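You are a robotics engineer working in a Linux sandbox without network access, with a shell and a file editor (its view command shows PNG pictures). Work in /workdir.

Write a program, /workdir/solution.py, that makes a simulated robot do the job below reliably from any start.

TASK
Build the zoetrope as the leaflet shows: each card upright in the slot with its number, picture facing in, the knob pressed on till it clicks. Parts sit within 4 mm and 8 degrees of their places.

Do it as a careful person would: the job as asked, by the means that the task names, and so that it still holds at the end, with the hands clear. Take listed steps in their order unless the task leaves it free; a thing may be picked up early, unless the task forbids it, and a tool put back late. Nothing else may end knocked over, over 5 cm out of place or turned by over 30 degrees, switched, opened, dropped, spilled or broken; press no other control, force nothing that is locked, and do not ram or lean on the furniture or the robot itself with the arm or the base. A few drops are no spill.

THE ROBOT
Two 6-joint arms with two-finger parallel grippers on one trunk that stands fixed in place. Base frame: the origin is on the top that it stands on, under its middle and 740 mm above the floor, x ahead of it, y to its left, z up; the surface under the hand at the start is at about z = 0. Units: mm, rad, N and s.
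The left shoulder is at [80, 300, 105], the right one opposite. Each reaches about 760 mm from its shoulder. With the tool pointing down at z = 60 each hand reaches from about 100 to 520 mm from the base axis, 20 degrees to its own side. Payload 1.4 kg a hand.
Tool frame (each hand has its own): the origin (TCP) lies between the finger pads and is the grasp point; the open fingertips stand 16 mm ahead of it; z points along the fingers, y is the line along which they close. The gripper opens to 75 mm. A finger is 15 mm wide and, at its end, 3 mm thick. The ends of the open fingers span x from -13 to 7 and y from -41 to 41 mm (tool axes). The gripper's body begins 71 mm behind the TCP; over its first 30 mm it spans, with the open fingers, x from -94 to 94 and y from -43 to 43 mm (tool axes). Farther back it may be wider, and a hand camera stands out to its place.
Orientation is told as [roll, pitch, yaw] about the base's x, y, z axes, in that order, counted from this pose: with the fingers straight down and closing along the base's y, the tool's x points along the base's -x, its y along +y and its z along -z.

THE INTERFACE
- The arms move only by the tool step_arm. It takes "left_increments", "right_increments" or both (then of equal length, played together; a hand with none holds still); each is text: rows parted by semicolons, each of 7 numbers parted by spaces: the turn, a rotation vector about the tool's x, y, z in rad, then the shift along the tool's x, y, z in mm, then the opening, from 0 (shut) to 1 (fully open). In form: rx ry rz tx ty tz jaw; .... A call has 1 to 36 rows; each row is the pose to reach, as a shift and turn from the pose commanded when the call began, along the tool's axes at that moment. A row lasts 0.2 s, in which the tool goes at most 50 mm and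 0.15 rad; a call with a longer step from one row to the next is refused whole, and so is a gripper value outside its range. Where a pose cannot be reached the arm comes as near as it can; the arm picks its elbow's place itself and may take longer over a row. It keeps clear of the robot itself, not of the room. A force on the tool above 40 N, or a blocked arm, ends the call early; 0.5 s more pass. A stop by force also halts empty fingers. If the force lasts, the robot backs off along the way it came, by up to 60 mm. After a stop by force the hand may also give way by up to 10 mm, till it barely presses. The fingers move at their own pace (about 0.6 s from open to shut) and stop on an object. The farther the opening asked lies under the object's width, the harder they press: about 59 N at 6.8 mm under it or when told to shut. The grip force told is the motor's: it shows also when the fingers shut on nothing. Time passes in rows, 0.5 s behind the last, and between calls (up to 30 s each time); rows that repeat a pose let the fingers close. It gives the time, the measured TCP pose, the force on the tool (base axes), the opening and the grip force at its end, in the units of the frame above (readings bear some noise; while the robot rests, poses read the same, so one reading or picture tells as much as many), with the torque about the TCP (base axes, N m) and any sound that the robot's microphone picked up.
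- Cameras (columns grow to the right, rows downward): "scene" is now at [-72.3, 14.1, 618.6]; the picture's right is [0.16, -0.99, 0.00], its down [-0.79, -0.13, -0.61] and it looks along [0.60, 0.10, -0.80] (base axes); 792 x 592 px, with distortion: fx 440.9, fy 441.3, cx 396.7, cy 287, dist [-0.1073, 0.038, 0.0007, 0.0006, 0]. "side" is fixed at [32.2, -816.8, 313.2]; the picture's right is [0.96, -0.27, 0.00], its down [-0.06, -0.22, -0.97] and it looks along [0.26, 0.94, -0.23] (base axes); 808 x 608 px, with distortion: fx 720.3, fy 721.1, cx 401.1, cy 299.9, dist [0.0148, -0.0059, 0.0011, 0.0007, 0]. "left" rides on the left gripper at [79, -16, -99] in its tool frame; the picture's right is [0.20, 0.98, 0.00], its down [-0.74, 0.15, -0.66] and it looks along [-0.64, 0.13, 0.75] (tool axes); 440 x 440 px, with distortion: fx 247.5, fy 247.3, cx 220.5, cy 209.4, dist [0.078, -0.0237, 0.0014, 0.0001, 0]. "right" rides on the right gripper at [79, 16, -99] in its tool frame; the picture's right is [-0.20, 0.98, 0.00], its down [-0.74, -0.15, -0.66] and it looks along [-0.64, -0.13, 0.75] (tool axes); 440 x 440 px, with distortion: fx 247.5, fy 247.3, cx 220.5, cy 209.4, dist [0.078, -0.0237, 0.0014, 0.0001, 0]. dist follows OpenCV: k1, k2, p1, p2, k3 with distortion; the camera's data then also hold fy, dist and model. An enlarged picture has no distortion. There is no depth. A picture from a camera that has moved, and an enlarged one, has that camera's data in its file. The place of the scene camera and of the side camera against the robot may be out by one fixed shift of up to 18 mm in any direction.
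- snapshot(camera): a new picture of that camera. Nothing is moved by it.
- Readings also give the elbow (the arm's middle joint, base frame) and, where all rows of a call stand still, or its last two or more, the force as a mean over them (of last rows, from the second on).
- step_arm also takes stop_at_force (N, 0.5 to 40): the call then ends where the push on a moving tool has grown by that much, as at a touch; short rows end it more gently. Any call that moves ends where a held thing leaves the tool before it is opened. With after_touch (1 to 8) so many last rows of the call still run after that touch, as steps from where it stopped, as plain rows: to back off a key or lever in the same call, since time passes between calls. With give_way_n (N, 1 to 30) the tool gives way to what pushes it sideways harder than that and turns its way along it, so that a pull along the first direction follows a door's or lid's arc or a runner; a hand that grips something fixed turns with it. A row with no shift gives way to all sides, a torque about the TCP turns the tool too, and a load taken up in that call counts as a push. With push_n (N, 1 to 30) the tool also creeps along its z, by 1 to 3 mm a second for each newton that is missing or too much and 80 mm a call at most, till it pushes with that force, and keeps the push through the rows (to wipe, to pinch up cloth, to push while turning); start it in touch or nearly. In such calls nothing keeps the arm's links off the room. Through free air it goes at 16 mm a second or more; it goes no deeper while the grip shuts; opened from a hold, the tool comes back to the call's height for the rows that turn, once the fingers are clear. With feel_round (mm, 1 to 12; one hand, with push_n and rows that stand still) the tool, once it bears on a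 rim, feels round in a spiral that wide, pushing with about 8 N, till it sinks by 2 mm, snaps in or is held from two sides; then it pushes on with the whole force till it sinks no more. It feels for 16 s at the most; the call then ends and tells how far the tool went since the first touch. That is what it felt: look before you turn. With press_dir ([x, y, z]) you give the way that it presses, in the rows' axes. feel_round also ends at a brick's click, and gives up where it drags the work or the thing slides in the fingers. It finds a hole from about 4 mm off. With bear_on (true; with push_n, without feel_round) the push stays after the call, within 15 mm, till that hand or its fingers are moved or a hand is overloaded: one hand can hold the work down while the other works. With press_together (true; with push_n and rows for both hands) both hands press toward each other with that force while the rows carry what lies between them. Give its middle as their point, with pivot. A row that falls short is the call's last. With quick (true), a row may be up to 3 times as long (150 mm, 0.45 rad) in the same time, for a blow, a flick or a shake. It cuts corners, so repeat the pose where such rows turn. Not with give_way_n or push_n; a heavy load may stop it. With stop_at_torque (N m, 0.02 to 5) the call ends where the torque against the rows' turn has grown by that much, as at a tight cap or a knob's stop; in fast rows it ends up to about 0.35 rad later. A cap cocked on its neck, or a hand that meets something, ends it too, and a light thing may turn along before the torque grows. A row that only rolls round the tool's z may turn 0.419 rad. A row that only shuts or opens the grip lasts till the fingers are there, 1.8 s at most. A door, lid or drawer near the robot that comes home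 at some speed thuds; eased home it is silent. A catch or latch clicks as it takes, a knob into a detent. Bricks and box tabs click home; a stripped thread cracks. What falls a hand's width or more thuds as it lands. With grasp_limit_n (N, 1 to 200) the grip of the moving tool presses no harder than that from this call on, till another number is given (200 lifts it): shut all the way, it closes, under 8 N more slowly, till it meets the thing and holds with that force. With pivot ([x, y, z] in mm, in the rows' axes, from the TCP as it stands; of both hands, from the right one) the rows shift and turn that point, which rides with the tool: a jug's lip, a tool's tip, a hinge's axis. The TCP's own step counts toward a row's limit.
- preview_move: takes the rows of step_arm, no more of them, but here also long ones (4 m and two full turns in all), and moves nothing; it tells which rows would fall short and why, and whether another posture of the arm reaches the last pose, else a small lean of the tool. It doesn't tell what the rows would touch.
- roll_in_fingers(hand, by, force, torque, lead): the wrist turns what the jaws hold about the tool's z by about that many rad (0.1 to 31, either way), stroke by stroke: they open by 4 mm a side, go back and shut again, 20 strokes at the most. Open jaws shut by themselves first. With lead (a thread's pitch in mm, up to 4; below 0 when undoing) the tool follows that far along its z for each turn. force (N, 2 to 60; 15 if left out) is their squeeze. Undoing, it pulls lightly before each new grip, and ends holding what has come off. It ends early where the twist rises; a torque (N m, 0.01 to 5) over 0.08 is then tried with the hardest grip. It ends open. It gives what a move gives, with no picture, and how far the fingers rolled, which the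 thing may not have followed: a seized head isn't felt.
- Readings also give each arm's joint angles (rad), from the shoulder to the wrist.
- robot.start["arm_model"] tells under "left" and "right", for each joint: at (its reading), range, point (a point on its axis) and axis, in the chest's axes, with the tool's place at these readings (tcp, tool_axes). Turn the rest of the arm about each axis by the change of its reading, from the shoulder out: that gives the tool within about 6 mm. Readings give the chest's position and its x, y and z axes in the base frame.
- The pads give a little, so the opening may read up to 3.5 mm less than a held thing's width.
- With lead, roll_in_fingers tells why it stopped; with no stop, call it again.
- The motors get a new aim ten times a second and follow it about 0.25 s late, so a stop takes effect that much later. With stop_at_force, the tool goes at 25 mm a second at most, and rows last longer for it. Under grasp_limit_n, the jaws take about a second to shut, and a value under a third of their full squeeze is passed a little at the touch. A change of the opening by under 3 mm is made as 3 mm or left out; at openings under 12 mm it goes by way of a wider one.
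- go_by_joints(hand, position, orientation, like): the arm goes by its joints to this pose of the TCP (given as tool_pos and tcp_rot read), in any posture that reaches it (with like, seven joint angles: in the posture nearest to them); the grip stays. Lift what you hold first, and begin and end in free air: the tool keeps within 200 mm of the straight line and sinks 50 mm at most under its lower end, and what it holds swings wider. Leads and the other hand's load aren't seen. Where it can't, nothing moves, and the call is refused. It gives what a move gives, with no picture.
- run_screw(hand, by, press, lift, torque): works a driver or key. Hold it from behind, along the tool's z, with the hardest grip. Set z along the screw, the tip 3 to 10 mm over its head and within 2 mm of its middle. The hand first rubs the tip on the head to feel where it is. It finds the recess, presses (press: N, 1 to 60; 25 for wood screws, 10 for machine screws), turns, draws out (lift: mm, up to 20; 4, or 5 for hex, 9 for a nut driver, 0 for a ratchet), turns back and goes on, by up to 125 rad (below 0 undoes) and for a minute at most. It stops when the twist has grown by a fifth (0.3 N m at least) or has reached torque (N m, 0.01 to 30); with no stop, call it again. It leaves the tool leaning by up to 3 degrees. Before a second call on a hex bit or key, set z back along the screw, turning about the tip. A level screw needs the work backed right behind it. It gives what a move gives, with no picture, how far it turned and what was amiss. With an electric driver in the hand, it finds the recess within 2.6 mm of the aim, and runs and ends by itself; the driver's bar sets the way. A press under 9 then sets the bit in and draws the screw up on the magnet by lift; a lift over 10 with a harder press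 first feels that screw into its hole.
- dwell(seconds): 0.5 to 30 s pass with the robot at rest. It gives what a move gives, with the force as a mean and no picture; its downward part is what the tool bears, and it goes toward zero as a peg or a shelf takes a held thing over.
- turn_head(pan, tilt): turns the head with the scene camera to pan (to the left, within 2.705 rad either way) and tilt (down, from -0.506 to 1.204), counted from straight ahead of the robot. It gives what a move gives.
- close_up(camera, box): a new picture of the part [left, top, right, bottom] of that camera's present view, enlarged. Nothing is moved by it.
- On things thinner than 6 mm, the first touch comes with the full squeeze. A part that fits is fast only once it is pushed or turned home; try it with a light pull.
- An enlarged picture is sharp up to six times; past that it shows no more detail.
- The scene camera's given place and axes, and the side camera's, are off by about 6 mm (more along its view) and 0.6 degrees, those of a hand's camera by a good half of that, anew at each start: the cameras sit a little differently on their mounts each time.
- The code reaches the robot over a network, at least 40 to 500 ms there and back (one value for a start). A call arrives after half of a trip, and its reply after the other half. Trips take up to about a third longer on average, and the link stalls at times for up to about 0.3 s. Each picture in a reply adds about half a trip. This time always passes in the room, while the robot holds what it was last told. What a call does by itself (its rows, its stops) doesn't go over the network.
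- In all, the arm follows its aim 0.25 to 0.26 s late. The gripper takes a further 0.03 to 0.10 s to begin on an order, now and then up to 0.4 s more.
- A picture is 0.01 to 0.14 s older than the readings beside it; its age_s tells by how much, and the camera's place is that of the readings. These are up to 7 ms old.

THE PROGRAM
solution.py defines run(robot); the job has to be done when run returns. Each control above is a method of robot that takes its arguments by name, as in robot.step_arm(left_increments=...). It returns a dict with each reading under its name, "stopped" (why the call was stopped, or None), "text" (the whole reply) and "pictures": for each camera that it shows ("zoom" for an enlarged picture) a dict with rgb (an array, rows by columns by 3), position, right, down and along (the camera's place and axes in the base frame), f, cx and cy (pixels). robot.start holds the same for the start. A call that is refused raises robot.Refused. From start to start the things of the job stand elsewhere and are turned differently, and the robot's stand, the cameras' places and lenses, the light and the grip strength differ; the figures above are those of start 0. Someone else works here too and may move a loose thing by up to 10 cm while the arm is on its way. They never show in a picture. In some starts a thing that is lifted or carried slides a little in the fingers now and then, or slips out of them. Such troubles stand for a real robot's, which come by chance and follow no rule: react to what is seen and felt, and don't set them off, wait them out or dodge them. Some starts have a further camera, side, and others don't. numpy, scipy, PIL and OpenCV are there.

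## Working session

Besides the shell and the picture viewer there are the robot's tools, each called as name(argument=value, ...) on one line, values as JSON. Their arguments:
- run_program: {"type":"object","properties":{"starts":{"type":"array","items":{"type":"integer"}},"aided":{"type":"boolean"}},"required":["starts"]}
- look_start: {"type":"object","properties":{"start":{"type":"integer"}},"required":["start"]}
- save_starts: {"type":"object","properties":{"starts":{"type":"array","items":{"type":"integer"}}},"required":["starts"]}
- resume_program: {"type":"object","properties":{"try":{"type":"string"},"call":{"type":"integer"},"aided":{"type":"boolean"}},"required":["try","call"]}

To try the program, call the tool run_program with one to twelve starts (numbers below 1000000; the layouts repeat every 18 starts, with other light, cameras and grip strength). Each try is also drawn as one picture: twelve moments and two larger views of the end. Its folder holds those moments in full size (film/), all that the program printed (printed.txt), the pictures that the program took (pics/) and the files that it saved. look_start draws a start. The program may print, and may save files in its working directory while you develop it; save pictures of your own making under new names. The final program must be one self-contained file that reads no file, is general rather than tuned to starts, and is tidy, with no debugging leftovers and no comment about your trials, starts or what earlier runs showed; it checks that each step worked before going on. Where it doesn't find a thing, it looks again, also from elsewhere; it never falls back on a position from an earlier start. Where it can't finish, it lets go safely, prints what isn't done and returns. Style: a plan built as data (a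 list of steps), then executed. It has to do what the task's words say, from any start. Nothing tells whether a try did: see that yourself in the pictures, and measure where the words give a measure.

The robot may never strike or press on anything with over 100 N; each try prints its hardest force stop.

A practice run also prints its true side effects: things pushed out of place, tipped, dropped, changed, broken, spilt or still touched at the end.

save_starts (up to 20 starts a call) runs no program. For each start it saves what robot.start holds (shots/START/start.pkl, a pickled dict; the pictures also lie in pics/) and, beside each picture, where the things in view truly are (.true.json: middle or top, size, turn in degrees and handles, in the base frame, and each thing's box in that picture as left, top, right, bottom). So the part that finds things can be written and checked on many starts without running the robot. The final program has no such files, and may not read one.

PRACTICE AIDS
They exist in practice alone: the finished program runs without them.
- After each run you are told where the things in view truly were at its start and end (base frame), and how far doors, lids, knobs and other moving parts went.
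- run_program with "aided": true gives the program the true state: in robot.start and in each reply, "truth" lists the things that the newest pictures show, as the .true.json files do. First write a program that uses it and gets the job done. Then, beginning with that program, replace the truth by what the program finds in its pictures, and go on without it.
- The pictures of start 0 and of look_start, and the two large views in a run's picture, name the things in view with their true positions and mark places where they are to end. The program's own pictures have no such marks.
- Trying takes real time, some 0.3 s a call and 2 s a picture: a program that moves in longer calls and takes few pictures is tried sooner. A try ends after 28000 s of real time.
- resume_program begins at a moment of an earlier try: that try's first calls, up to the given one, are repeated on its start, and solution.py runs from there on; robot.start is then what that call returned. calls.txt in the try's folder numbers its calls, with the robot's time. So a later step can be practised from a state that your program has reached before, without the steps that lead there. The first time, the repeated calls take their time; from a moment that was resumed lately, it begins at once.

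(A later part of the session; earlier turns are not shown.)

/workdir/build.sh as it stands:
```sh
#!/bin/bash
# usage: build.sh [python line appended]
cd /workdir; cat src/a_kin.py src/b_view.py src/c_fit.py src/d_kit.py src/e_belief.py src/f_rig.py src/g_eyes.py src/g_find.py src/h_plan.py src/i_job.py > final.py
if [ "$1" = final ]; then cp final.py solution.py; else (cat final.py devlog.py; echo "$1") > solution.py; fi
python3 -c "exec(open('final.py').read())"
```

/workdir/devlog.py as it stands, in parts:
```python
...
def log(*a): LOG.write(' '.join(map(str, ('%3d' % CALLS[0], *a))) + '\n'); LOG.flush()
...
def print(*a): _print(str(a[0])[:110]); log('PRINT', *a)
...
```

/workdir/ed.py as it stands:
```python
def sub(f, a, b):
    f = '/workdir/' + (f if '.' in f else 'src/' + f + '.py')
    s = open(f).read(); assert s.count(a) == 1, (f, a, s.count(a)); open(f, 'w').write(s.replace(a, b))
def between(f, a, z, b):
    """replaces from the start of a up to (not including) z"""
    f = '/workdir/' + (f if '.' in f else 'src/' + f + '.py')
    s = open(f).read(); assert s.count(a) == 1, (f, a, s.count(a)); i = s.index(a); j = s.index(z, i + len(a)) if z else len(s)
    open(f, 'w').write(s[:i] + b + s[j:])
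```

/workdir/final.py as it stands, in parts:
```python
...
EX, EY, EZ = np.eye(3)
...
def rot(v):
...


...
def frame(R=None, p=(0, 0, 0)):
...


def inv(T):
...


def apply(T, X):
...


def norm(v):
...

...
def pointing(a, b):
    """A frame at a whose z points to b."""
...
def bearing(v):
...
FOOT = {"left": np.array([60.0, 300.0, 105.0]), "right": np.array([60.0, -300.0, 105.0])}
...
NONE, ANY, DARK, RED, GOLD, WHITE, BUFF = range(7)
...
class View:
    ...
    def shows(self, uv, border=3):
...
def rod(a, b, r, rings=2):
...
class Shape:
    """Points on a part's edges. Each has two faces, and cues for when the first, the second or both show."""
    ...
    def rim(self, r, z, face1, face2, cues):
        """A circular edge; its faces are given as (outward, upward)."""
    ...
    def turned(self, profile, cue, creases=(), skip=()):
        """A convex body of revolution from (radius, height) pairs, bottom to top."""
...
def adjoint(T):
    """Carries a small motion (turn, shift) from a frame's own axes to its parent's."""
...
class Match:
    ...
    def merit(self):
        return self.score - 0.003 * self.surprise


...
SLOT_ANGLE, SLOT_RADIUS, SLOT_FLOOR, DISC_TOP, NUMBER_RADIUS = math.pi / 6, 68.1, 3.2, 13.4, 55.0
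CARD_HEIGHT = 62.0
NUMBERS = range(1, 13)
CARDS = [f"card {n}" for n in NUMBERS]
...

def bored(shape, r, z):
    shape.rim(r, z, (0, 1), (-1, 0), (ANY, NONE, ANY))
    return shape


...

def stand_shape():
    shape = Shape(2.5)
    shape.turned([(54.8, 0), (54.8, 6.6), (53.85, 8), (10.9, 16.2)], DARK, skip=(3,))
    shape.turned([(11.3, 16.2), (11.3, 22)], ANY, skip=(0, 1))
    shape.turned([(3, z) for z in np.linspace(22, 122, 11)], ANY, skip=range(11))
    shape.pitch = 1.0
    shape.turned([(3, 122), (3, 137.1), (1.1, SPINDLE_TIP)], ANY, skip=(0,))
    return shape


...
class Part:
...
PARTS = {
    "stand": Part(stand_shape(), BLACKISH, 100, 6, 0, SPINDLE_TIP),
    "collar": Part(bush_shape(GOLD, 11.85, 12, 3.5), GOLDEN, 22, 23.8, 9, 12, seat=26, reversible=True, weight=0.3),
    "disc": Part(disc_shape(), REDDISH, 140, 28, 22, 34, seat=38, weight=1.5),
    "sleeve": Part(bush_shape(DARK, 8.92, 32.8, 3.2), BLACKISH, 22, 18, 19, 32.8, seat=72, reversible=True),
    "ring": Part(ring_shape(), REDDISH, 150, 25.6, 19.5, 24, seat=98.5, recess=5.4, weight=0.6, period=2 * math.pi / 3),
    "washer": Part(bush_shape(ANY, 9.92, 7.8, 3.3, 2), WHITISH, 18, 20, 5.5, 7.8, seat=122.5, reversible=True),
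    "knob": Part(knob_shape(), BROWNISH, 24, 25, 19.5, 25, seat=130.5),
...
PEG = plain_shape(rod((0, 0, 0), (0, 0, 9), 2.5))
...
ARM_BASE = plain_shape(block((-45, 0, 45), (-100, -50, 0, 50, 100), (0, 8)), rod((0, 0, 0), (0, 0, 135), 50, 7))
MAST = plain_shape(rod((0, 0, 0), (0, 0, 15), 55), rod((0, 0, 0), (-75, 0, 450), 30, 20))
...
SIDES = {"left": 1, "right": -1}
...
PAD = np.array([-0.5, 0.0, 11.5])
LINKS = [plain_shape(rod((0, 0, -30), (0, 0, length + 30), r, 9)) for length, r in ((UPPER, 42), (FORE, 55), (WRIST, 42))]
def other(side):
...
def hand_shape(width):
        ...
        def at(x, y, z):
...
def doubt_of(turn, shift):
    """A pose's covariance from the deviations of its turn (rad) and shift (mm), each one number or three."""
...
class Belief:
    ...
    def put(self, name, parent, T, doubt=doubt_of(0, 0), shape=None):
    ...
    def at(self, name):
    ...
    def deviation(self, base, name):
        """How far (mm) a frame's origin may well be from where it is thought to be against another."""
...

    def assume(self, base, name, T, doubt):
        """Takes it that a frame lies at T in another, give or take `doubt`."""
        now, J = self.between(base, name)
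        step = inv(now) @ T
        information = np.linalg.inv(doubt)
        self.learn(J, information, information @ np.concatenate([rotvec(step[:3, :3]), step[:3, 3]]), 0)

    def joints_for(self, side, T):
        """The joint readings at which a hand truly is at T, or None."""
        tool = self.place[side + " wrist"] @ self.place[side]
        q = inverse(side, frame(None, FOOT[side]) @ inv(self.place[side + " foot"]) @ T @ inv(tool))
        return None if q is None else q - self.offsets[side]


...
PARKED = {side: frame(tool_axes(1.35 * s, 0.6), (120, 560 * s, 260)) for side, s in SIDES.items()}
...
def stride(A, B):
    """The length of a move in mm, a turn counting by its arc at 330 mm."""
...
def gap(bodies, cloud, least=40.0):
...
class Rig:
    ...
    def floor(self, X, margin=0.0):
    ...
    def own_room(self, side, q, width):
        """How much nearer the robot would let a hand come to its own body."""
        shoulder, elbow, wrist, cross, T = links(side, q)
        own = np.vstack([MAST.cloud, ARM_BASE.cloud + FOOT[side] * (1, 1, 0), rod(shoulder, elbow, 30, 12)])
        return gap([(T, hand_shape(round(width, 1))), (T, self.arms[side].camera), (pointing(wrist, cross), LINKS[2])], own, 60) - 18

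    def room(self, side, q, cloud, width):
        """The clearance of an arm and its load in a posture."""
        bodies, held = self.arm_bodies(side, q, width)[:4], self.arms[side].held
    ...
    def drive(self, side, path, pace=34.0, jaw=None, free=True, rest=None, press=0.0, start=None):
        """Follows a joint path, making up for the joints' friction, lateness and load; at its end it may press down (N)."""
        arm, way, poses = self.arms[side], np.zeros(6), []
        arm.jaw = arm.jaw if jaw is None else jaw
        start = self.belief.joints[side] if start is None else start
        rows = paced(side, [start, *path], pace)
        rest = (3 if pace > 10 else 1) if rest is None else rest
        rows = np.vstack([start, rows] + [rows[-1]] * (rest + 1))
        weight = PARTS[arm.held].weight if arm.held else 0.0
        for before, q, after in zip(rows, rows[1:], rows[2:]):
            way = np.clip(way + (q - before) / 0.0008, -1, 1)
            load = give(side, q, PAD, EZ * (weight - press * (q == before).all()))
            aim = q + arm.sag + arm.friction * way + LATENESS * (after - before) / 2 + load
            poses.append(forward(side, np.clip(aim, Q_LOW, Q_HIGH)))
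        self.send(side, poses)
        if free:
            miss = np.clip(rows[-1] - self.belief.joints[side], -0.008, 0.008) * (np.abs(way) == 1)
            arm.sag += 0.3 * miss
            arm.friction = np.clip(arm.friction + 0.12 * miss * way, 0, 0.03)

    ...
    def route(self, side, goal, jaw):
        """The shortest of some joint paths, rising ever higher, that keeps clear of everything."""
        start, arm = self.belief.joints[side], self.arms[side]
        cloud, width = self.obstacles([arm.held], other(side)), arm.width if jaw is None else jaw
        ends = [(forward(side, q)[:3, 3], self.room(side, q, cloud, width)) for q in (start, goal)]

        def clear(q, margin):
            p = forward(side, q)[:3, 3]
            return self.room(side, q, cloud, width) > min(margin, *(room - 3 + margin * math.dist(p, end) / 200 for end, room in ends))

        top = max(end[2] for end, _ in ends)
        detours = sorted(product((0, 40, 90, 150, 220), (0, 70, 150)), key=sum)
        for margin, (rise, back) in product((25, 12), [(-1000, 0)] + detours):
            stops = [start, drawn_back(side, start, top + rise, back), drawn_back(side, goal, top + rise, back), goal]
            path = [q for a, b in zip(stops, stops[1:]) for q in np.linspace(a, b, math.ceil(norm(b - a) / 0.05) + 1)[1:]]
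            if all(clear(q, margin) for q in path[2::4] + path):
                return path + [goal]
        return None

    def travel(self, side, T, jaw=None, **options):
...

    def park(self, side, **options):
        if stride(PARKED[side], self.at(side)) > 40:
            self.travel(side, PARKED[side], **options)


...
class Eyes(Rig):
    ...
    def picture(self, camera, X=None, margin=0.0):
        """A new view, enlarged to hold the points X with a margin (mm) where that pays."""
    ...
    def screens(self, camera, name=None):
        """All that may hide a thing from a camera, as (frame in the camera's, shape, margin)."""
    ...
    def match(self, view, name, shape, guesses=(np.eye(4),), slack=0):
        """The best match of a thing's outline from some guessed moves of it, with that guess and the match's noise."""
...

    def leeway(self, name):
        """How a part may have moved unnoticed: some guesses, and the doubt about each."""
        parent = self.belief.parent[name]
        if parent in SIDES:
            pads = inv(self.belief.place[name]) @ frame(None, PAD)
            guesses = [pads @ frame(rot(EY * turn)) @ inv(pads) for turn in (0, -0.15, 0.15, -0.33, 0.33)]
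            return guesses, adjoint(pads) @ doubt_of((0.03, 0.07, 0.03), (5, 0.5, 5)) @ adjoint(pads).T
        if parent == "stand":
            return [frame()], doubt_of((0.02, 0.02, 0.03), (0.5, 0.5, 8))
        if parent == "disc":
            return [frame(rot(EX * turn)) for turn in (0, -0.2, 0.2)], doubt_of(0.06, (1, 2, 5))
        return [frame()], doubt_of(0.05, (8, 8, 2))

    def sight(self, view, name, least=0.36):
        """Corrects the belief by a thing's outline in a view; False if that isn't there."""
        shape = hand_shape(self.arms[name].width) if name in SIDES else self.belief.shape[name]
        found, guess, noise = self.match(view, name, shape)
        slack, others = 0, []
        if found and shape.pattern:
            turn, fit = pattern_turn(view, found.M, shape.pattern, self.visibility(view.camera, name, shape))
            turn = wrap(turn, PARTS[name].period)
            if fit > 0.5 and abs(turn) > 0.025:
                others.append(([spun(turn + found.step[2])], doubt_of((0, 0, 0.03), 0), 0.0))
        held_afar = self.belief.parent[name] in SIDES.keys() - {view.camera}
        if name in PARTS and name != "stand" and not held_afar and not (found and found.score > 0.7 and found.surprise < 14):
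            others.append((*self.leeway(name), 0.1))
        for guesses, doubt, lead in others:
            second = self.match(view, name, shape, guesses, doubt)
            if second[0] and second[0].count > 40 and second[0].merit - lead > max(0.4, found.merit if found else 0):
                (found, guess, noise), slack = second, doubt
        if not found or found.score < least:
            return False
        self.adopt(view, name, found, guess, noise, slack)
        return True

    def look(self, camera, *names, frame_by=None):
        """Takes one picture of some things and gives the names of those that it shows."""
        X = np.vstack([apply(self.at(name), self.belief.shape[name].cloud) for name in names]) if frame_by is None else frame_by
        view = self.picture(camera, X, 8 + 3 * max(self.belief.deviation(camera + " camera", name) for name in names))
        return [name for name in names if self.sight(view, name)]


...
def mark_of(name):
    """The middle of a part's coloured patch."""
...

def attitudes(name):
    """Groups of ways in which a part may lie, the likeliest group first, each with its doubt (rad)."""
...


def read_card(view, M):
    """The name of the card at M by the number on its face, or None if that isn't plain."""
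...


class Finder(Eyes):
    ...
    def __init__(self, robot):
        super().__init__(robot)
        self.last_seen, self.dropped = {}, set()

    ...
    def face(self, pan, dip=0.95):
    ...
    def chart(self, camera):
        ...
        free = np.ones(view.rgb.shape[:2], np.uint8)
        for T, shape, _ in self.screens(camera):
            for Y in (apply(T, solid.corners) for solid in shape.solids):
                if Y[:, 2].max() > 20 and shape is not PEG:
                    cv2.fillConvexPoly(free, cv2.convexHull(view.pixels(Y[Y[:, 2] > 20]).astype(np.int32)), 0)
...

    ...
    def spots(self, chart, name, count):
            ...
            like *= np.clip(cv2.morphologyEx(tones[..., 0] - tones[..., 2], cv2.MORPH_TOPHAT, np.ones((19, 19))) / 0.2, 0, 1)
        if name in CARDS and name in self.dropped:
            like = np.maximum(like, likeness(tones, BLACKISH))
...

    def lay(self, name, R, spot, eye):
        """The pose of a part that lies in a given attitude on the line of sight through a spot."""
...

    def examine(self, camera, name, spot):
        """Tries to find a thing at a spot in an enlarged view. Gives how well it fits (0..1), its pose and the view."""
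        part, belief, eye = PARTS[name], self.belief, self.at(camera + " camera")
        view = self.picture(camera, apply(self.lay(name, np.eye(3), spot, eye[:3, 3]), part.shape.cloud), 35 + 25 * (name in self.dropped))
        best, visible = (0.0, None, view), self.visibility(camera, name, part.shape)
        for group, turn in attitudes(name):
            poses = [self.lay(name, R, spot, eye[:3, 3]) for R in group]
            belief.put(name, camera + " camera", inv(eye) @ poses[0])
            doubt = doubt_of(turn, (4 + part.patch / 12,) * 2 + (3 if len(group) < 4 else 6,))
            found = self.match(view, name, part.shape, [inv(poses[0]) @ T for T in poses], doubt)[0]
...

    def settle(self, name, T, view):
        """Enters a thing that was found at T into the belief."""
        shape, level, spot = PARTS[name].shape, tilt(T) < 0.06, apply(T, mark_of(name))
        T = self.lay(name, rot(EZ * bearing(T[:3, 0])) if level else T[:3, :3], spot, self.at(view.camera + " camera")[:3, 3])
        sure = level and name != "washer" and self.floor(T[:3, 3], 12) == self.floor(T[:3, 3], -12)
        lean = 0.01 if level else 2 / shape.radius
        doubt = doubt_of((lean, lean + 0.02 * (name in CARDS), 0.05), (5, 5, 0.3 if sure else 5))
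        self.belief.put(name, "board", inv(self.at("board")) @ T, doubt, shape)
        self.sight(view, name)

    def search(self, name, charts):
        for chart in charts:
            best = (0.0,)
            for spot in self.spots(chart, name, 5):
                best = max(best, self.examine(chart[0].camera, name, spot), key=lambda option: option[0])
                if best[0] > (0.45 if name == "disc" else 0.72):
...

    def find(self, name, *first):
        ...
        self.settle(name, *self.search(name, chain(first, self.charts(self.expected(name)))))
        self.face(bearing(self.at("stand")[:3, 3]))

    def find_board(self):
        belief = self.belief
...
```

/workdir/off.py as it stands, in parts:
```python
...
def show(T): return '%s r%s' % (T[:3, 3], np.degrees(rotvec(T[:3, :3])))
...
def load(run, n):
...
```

View /workdir/v/b.png

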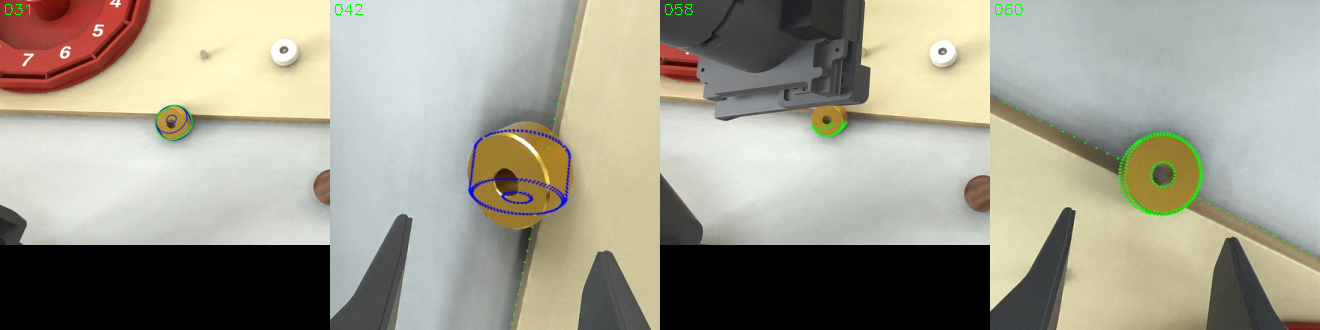

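```bash
cd /workdir && mkdir -p bak && cp -r src bak/src_016 && cat > e1.py <<'E'
from ed import *
# --- fit
sub('c_fit', "return self.score - 0.003 * self.surprise", "return (self.score + self.closure) / 2 - 0.003 * self.surprise")
# --- kit
between('d_kit', "def bored(", "def stand_shape", '''def bored(shape, r, z, up=1):
    shape.rim(r, z, (0, up), (-1, 0), (ANY, NONE, ANY))
    return shape


def bush_shape(cue, r, height, bore, creases=(0, 3)):
    shape = Shape(1.0)
    shape.turned([(r - 0.6, 0), (r, 0.6), (r, height - 0.6), (r - 0.6, height)], cue, creases)
    return bored(bored(shape, bore, 0, -1), bore, height)


def knob_shape():
    shape = Shape(1.0)
    shape.turned([(6.95, 0), (6.95, 12.15)], DARK, skip=(1,))
    shape.turned([(11.55, 12.15), (12.5, 20.9), (8.96, 25)], ANY)
    return shape


''')
sub('d_kit', "7.8, 3.3, 2)", "7.8, 3.3, (1, 2))")
sub('d_kit', "CARD_HEIGHT = 62.0\n", "CARD_THICK, CARD_WIDTH, CARD_HEIGHT = 3.0, 32.0, 62.0\n")
between('e_belief', "    def assume(", "    def joints_for", "")
# --- rig
sub('f_rig', '''        own = np.vstack([MAST.cloud, ARM_BASE.cloud + FOOT[side] * (1, 1, 0), rod(shoulder, elbow, 30, 12)])
        return gap([(T, hand_shape(round(width, 1))), (T, self.arms[side].camera), (pointing(wrist, cross), LINKS[2])], own, 60) - 18
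''', '''        own = np.vstack([MAST.cloud, ARM_BASE.cloud + FOOT[side] * (1, 1, 0), rod(shoulder, elbow, 30, 12)])
        hand = [(T, hand_shape(round(width, 1))), (T, self.arms[side].camera), (pointing(wrist, cross), LINKS[2])]
        across = gap(hand, ARM_BASE.cloud + FOOT[other(side)] * (1, 1, 0), 100) - 55
        return min(gap(hand, own, 60) - 18, across, gap([(pointing(elbow, wrist), LINKS[1])], MAST.cloud, 85) - 40)
''')
sub('f_rig', "        arm.jaw = arm.jaw if jaw is None else jaw\n", "        arm.jaw = arm.jaw if jaw is None or arm.held else jaw\n")
sub('f_rig', "arm.width if jaw is None else jaw\n", "arm.width if jaw is None or arm.held else jaw\n")
sub('f_rig', '''        top = max(end[2] for end, _ in ends)
        detours = sorted(product((0, 40, 90, 150, 220), (0, 70, 150)), key=sum)
        for margin, (rise, back) in product((25, 12), [(-1000, 0)] + detours):
''', '''        top = max(end[2] for end, _ in ends)
        detours = sorted(product((0, 40, 90, 150, 220), (0, 70, 150)), key=sum)
        for margin, (rise, back) in product((25, 12), [(-1000, 0), *detours, *product((-60, -130), (0, -60))]):
''')
between('f_rig', "    def park(", None, '''    def park(self, side, **options):
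        if stride(PARKED[side], self.at(side)) > 40:
            self.travel(side, PARKED[side], **options)
''')
# --- eyes
between('g_eyes', "    def leeway(", "        if parent == \"stand\":", '''    def slippage(self, name):
        """The doubt that a slide between the pads leaves about a held part."""
        A = adjoint(inv(self.belief.place[name]) @ frame(None, PAD))
        return A @ doubt_of((0.02, 0.07, 0.02), (4, 0.4, 4)) @ A.T

    def leeway(self, name):
        """How a part may have moved unnoticed: some guesses, and the doubt about each."""
        parent = self.belief.parent[name]
        if parent in SIDES:
            pads = inv(self.belief.place[name]) @ frame(None, PAD)
            return [pads @ frame(rot(EY * turn)) @ inv(pads) for turn in (0, -0.15, 0.15, -0.33, 0.33)], 1.5 * self.slippage(name)
''')
between('g_eyes', "        held_afar = ", "        if not found or found.score < least", '''        held_afar = name not in CARDS and self.belief.parent[name] in SIDES.keys() - {view.camera}
        good, count = 0.55 if shape.pattern else 0.7, 70 if name in CARDS else 40
        if name in PARTS and name != "stand" and not held_afar and not (found and found.merit > good and found.surprise < 14):
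            others.append((*self.leeway(name), 0.08))
        for guesses, doubt, lead in others:
            second = self.match(view, name, shape, guesses, doubt)
            if second[0] and second[0].count > count and second[0].merit - lead > max(good - 0.17, found.merit if found else 0):
                (found, guess, noise), slack = second, doubt
''')
between('g_eyes', "    def look(", None, '''    def view_of(self, camera, *names, frame_by=None):
        X = np.vstack([apply(self.at(name), self.belief.shape[name].cloud) for name in names]) if frame_by is None else frame_by
        return self.picture(camera, X, 8 + 3 * max(self.belief.deviation(camera + " camera", name) for name in names))

    def look(self, camera, *names, frame_by=None):
        """Takes one picture of some things and gives the names of those that it shows."""
        view = self.view_of(camera, *names, frame_by=frame_by)
        return [name for name in names if self.sight(view, name)]
''')
E
python3 e1.py && ./build.sh "" && cat > t20.py <<'E'
from off import *
import re
# re-run sight on the held cards in the logged pictures; list those where leeway is adopted
for run in sys.argv[1:]:
  seen = sorted({(int(m[1]), m[2]) for l in open(f'runs/{run}/log.txt') for m in [re.match(r'\s*(\d+)\s+see \w+ (card \d+) ', l)] if m})
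  for n, name in seen:
    if 196 < n < 270 and '24' in run: continue
    s, v = load(run, n)
    if s.belief.parent.get(name) not in SIDES or name not in s.belief.shape: continue
    s.sight(v, 'disc')
    ms = []; old = s.match
    s.match = lambda *a, **k: (ms.append(old(*a, **k)), ms[-1])[1]
    A = s.belief.place[name]; s.sight(v, name); D = inv(A) @ s.belief.place[name]
    if norm(D[:3, 3]) > 1.5: print(run, n, v.camera, name, show(D), [(round(m[0].score, 2), round(m[0].closure, 2), m[0].count, round(m[0].surprise)) for m in ms if m[0]])
E
python3 t20.py 016_start24 016_start28 016_start30 | sed 's/np.float..//g'
```

```text
016_start24 143 scene card 1 [0.  1.1 1.6] r[-0.5  0.3 -0.1] [((0.89), (0.88), 93, 27), ((0.89), (0.88), 93, 3)]
016_start24 180 left card 3 [ 2.2 -3.5 -0.2] r[-2.5 -2.3  0.9] [((0.75), (0.75), 107, 28), ((0.77), (0.81), 106, 5)]
016_start24 188 left card 3 [ 2.5 -0.9 -0.5] r[-1.  -2.6  0.8] [((0.68), (0.47), 108, 14), ((0.74), (0.74), 108, 5)]
016_start24 196 left card 3 [-1.1 11.1  2.3] r[13.7  1.3  1.7] [((0.11), (0.09), 95, 0), ((0.74), (0.75), 107, 5)]
016_start24 279 right card 4 [-0.  -0.1 -3.5] r[-0.7  0.1 -0.1] [((0.84), (0.55), 84, 4), ((0.92), (0.91), 87, 1)]
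016_start24 283 left card 4 [-0.  -0.9 -3.1] r[-0.7  0.   0.1] [((0.68), (0.66), 105, 2), ((0.75), (0.75), 81, 0)]
016_start24 346 scene card 6 [-0.8 -6.2 -2.7] r[-5.8  0.8  0.3] [((0.85), (0.86), 57, 11)]
016_start24 368 scene card 7 [-0.9 -2.5  0.5] r[-2.2  1.1  0.1] [((0.72), (0.51), 93, 2), ((0.8), (0.77), 71, 1)]
016_start24 369 left card 7 [ 1.2  0.2 -1.5] r[ 0.  -1.1  0.4] [((0.71), (0.53), 108, 8), ((0.72), (0.75), 108, 3)]
016_start24 388 right card 8 [ 0.2 -1.3  1.3] r[ 0.5 -0.   0. ] [((0.9), (0.89), 86, 3)]
016_start24 390 right card 8 [ 0.1  1.  -2.6] r[-0.7  0.1 -0.2] [((0.83), (0.54), 87, 6), ((0.91), (0.89), 89, 0)]
016_start24 392 right card 8 [ 2.2 10.3  5.3] r[ 9.5 -2.2 -1. ] [((0.65), (0.39), 54, 0), ((0.76), (0.77), 74, 8)]
016_start24 471 left card 11 [ 1.7  0.3 -0.2] r[ 0.1 -1.7 -0.3] [((0.66), (0.48), 107, 10), ((0.69), (0.72), 106, 3)]
016_start28 282 left card 3 [ 0.1 -2.2  2.1] r[ 0.   0.1 -0.1] [((0.85), (0.86), 113, 9)]
016_start30 215 left card 4 [-0.4 -1.2  1.7] r[ 0.5  0.6 -1.1] [((0.68), (0.47), 145, 6), ((0.76), (0.76), 122, 4)]
016_start30 248 right card 5 [ 0.9  6.8 -5.1] r[ 5.1 -0.8  0.4] [((0.79), (0.54), 121, 0), ((0.82), (0.85), 85, 2)]
016_start30 251 right card 5 [ 0.9  7.6 -5. ] r[ 5.6 -0.8  0.5] [((0.78), (0.53), 121, 0), ((0.79), (0.8), 96, 2)]
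016_start30 277 right card 6 [ 0.7  4.3 -6.1] r[ 1.8 -0.5  0.4] [((0.83), (0.57), 120, 0), ((0.85), (0.87), 113, 4)]
016_start30 281 right card 6 [ 0.  -1.  -4.8] r[-5.3  0.4  0.2] [((0.8), (0.55), 120, 0), ((0.79), (0.83), 90, 3)]
```

```bash
cd /workdir && d=runs/016_start24/dbg; awk '$1>=274 && $1<=286' runs/016_start24/log.txt | grep -v "[a-z]* disc score" | cut -c1-170;  python3 mont.py v/b.png 3 440 $d/277.jpg $d/279.jpg $d/283.jpg $d/388.jpg $d/390.jpg $d/369.jpg
```

```text
274   see right card 4 score 0.87/0.91 n 104 sur 0.3 step [-0.   0.2  0. ] [-0.1  0.2 -0.1] 0.02s
274   see right board score 0.93/0.93 n 35 sur 0.3 step [-0.3 -0.   0.1] [-0.1  0.1 -0.1] 0.03s
275  grip right 0 -> 2.1 33.7
276  drive right by [ 0.2  0.  30. ] short [ 2.  -4.   1.1] dq [ -1.5   1.   -3.3 -14.5  -4.3   4.3] F [-0.9, -0.2, -1.3] w 2.1 4.0s
277   see right card 4 score 0.91/0.90 n 83 sur 0.3 step [ 0.5 -0.3  0.1] [ 0.1 -0.1  0.2] 0.01s
277  in hand [-0.2 -2.   1.1] r[-0.4 -0.   0. ]
278  drive right by [103.4 438.6  42.6] short [ 3.5 -3.8 -1.4] dq [ -1.2   2.5   2.5  -4.1 -27.5   0.2] F [0.1, -0.7, -1.5] w 2.1 9.5s
279   see right card 4 score 0.84/0.55 n 84 sur 4.7 step [-1.   0.4 -0.7] [ 0.4  0.6 -0.2] 0.02s
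279  rel card 4 [28.7  5.  30.2] r[ 1.4 -1.2  0.4] 1.37
280  drive right by [  0.1 -27.5 -17.7] short [ 0.9 -1.2  0.9] dq [  1.3  -2.4   0.1  -0.1 -12.1  -2.5] F [4.0, 4.0, 1.8] w 2.1 5.7s
281   see right card 4 score 0.63/0.39 n 50 sur 0.7 step [-0.1 -0.1  0.2] [-0.3 -0.7 -0.1] 0.02s
281   see+ right card 4 score 0.68/0.42 n 52 sur 15.3 step [7.3 0.4 9.7] [ -0.  -13.3  -0.8] 0.11s
282   see scene card 4 nothing
283   see left card 4 score 0.69/0.66 n 105 sur 2.4 step [ 0.8 -0.1  0.1] [ 0.1 -0.6  0.1] 0.03s
283  rel card 4 [ 1.1  0.6 12.1] r[-0.5 -0.8  0.1] 0.52
284  drive right by [  1.1  -0.5 -11.6] short [-0.   0.1 -1. ] dq [ 0.1 -0.7  5.  -5.7  0.9  2.8] F [0.1, 0.2, 4.0] w 2.1 8.1s
285   see right card 4 score 0.46/0.27 n 16 sur 0.3 step [ 0.1 -0.1 -0.1] [-0.2 -0.  -0.1] 0.02s
285   see+ right card 4 score 0.62/0.38 n 25 sur 9.6 step [-9.1 -3.2  3.5] [-4.   2.7 -0.4] 0.11s
285  rel card 4 [ 0.1 -0.1  2.1] r[ 0.1 -0.5  0.3] 0.64
286  grip right 15 -> 15.1 0.0
```

View /workdir/v/b.png

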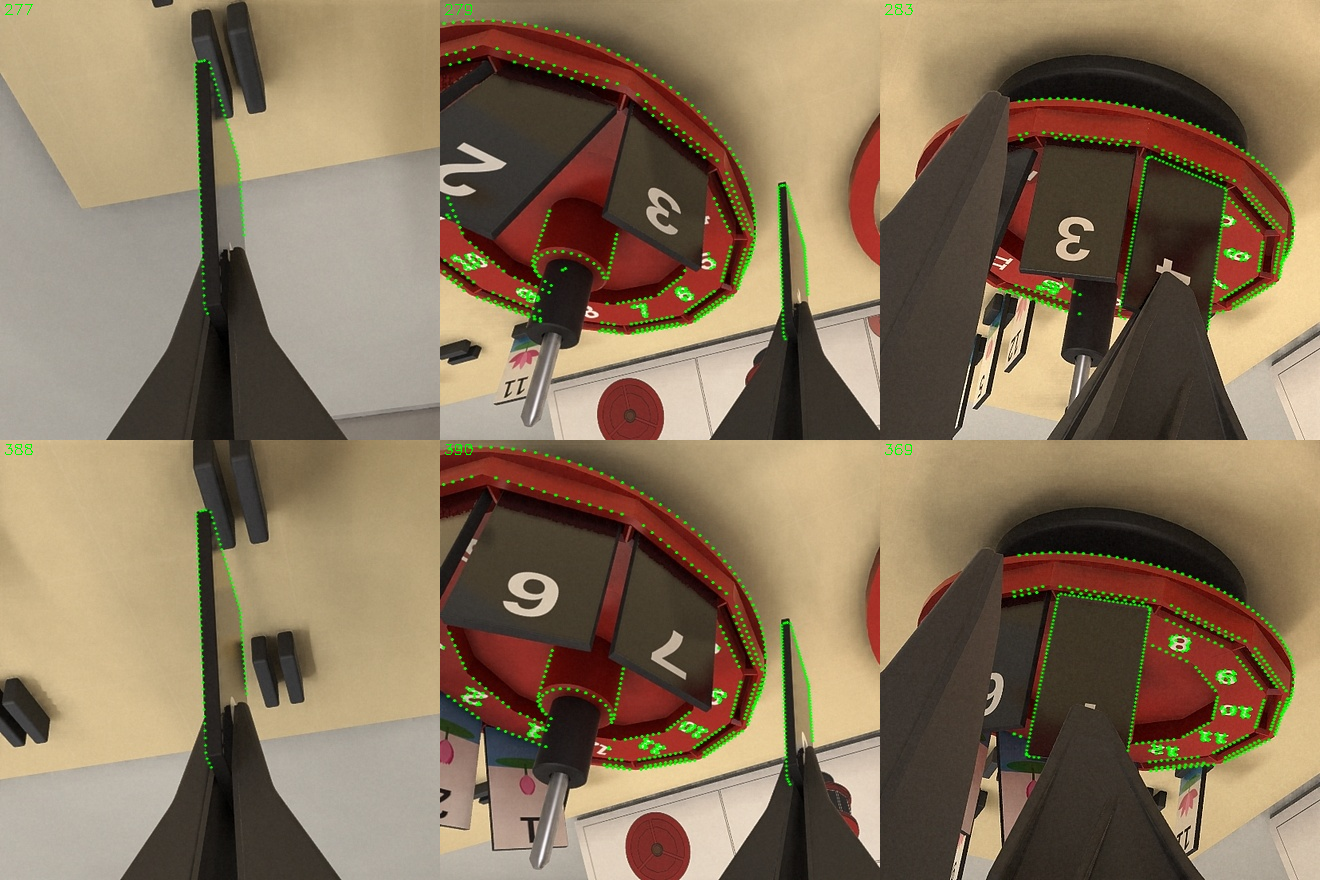

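```bash
cd /workdir && cat > e2.py <<'E'
from ed import *
sub('c_fit', "return (self.score + self.closure) / 2 - 0.003 * self.surprise", "return self.score - 0.003 * self.surprise")
between('g_eyes', "        good, count = ", "        if not found or found.score < least", '''        fits = found and found.score > (0.55 if shape.pattern else 0.7) and found.surprise < 14
        if name in PARTS and name != "stand" and not held_afar and not fits:
            others.append((*self.leeway(name), 0.1))
        for guesses, doubt, lead in others:
            second, *rest = self.match(view, name, shape, guesses, doubt)
            plain = second and second.count > (70 if name in CARDS else 40) and second.closure > 0.45
            if plain and second.merit - lead > max(0.4, found.merit if found else 0):
                found, (guess, noise), slack = second, rest, doubt
''')
# --- find
between('g_find', "def attitudes(", "def read_card", '''def attitudes(name, fallen):
    """Groups of ways in which a part may lie, the likeliest group first, each with its doubt (rad)."""
    around = [rot(EZ * k * math.pi / 6) for k in range(12)]
    if name in CARDS:
        upright = [around[0], around[1], around[-1]], (0.01, 0.03, 0.2)
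        flat = [rot(EY * s * math.pi / 2) for s in (-1, 1)]
        leaning = [rot(axis * angle) @ R for axis in (EX, EY) for angle in (-1.15, -0.55, 0.55, 1.15) for R in flat]
        return [upright] + [([turn @ R for turn in around for R in group], doubt) for group, doubt in ((flat, (0.2, 0.1, 0.1)), (leaning, 0.2))] * fallen
    if PARTS[name].patch > 50:
        return [([np.eye(3)], (0.003, 0.003, 0.02))] + [([np.eye(3)], (0.12, 0.12, 0.02))] * (name != "stand")
    aslant = [turn @ rot(EY * 0.5) for turn in around[::2]]
    lying = [turn @ rot(EY * (math.pi / 2 if PARTS[name].reversible else 1.25)) for turn in around]
    return [([np.eye(3)], 0.015), (aslant + lying + [rot(EX * math.pi)], (0.22, 0.22, 0.01))]


''')
sub('g_find', "self.last_seen, self.dropped = {}, set()", "self.last_seen = {}")
sub('g_find', '''        for T, shape, _ in self.screens(camera):
''', '''        flat = [PEG] + [PARTS[name].shape for name in ("disc", "ring") if self.last_seen.keys() - {"disc", "ring"}]
        for T, shape, _ in self.screens(camera):
''')
sub('g_find', "shape is not PEG:", "shape not in flat:")
sub('g_find', "name in CARDS and name in self.dropped", "name in CARDS and name in self.last_seen")
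sub('g_find', "25 * (name in self.dropped)", "25 * (name in self.last_seen)")
sub('g_find', "in attitudes(name):", "in attitudes(name, name in self.last_seen):")
between('g_find', "    def lay(", "    def examine", '''    def ground(self, point, margin=0.0):
        """The height of what a fallen part would lie on."""
        if self.belief.parent.get("disc") == "stand" and math.dist(point[:2], self.at("disc")[:2, 3]) < 74 + margin:
            return self.at("disc")[2, 3] + DISC_TOP
        return self.floor(point, margin)

    def lay(self, name, R, spot, eye):
        """The pose of a part that lies in a given attitude on the line of sight through a spot."""
        X = (PARTS[name].shape.cloud - mark_of(name)) @ R.T
        low = X[:, 2].min()
        for level in (self.ground(spot, 1000), self.floor(spot, 1000), self.floor(spot, -1000)):
            spot = eye + (spot - eye) * (level - low - eye[2]) / (spot - eye)[2]
            if self.ground(spot + X[X[:, 2] < low + 1].mean(0)) >= level:
                break
        return frame(R, spot - R @ mark_of(name))

''')
between('g_find', "    def settle(", "    def search", '''    def settle(self, name, T, view):
        """Enters a thing that was found at T into the belief."""
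        shape, R, eye = PARTS[name].shape, T[:3, :3], self.at(view.camera + " camera")[:3, 3]
        askew = np.cross(R @ np.round(R[2] ** 5), EZ)
        level = np.abs(R[2]).max() > math.cos(0.06)
        laid = self.lay(name, rot(askew) @ R if level else R, apply(T, mark_of(name)), eye)
        middle = apply(laid, shape.middle)
        propped = name in self.last_seen and view.camera != "scene" and T[2, 3] > laid[2, 3] + 4
        sure = level and name != "washer" and not propped and self.ground(middle, 12) == self.floor(middle, -12)
        lean, A = 0.01 + 0.02 * (name in CARDS) if level else 2 / shape.radius, adjoint(frame(laid[:3, :3].T))
        doubt = A @ doubt_of((lean, lean, 0.05), (5, 5, 0.3 if sure else 5)) @ A.T
        self.belief.put(name, "board", inv(self.at("board")) @ (T if propped else laid), doubt, shape)
        self.sight(view, name)

''')
sub('g_find', '''        self.face(bearing(self.at("stand")[:3, 3]))

    def find_board''', '''        self.last_seen.pop(name, None)
        self.face(bearing(self.at("stand")[:3, 3]))

    def find_board''')
sub('g_find', "(4 + part.patch / 12,) * 2", "(4 + part.patch / 12 + 6 * (name in CARDS and name in self.last_seen),) * 2")
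E
python3 e2.py && ./build.sh ""
```

```text
(no output)
```

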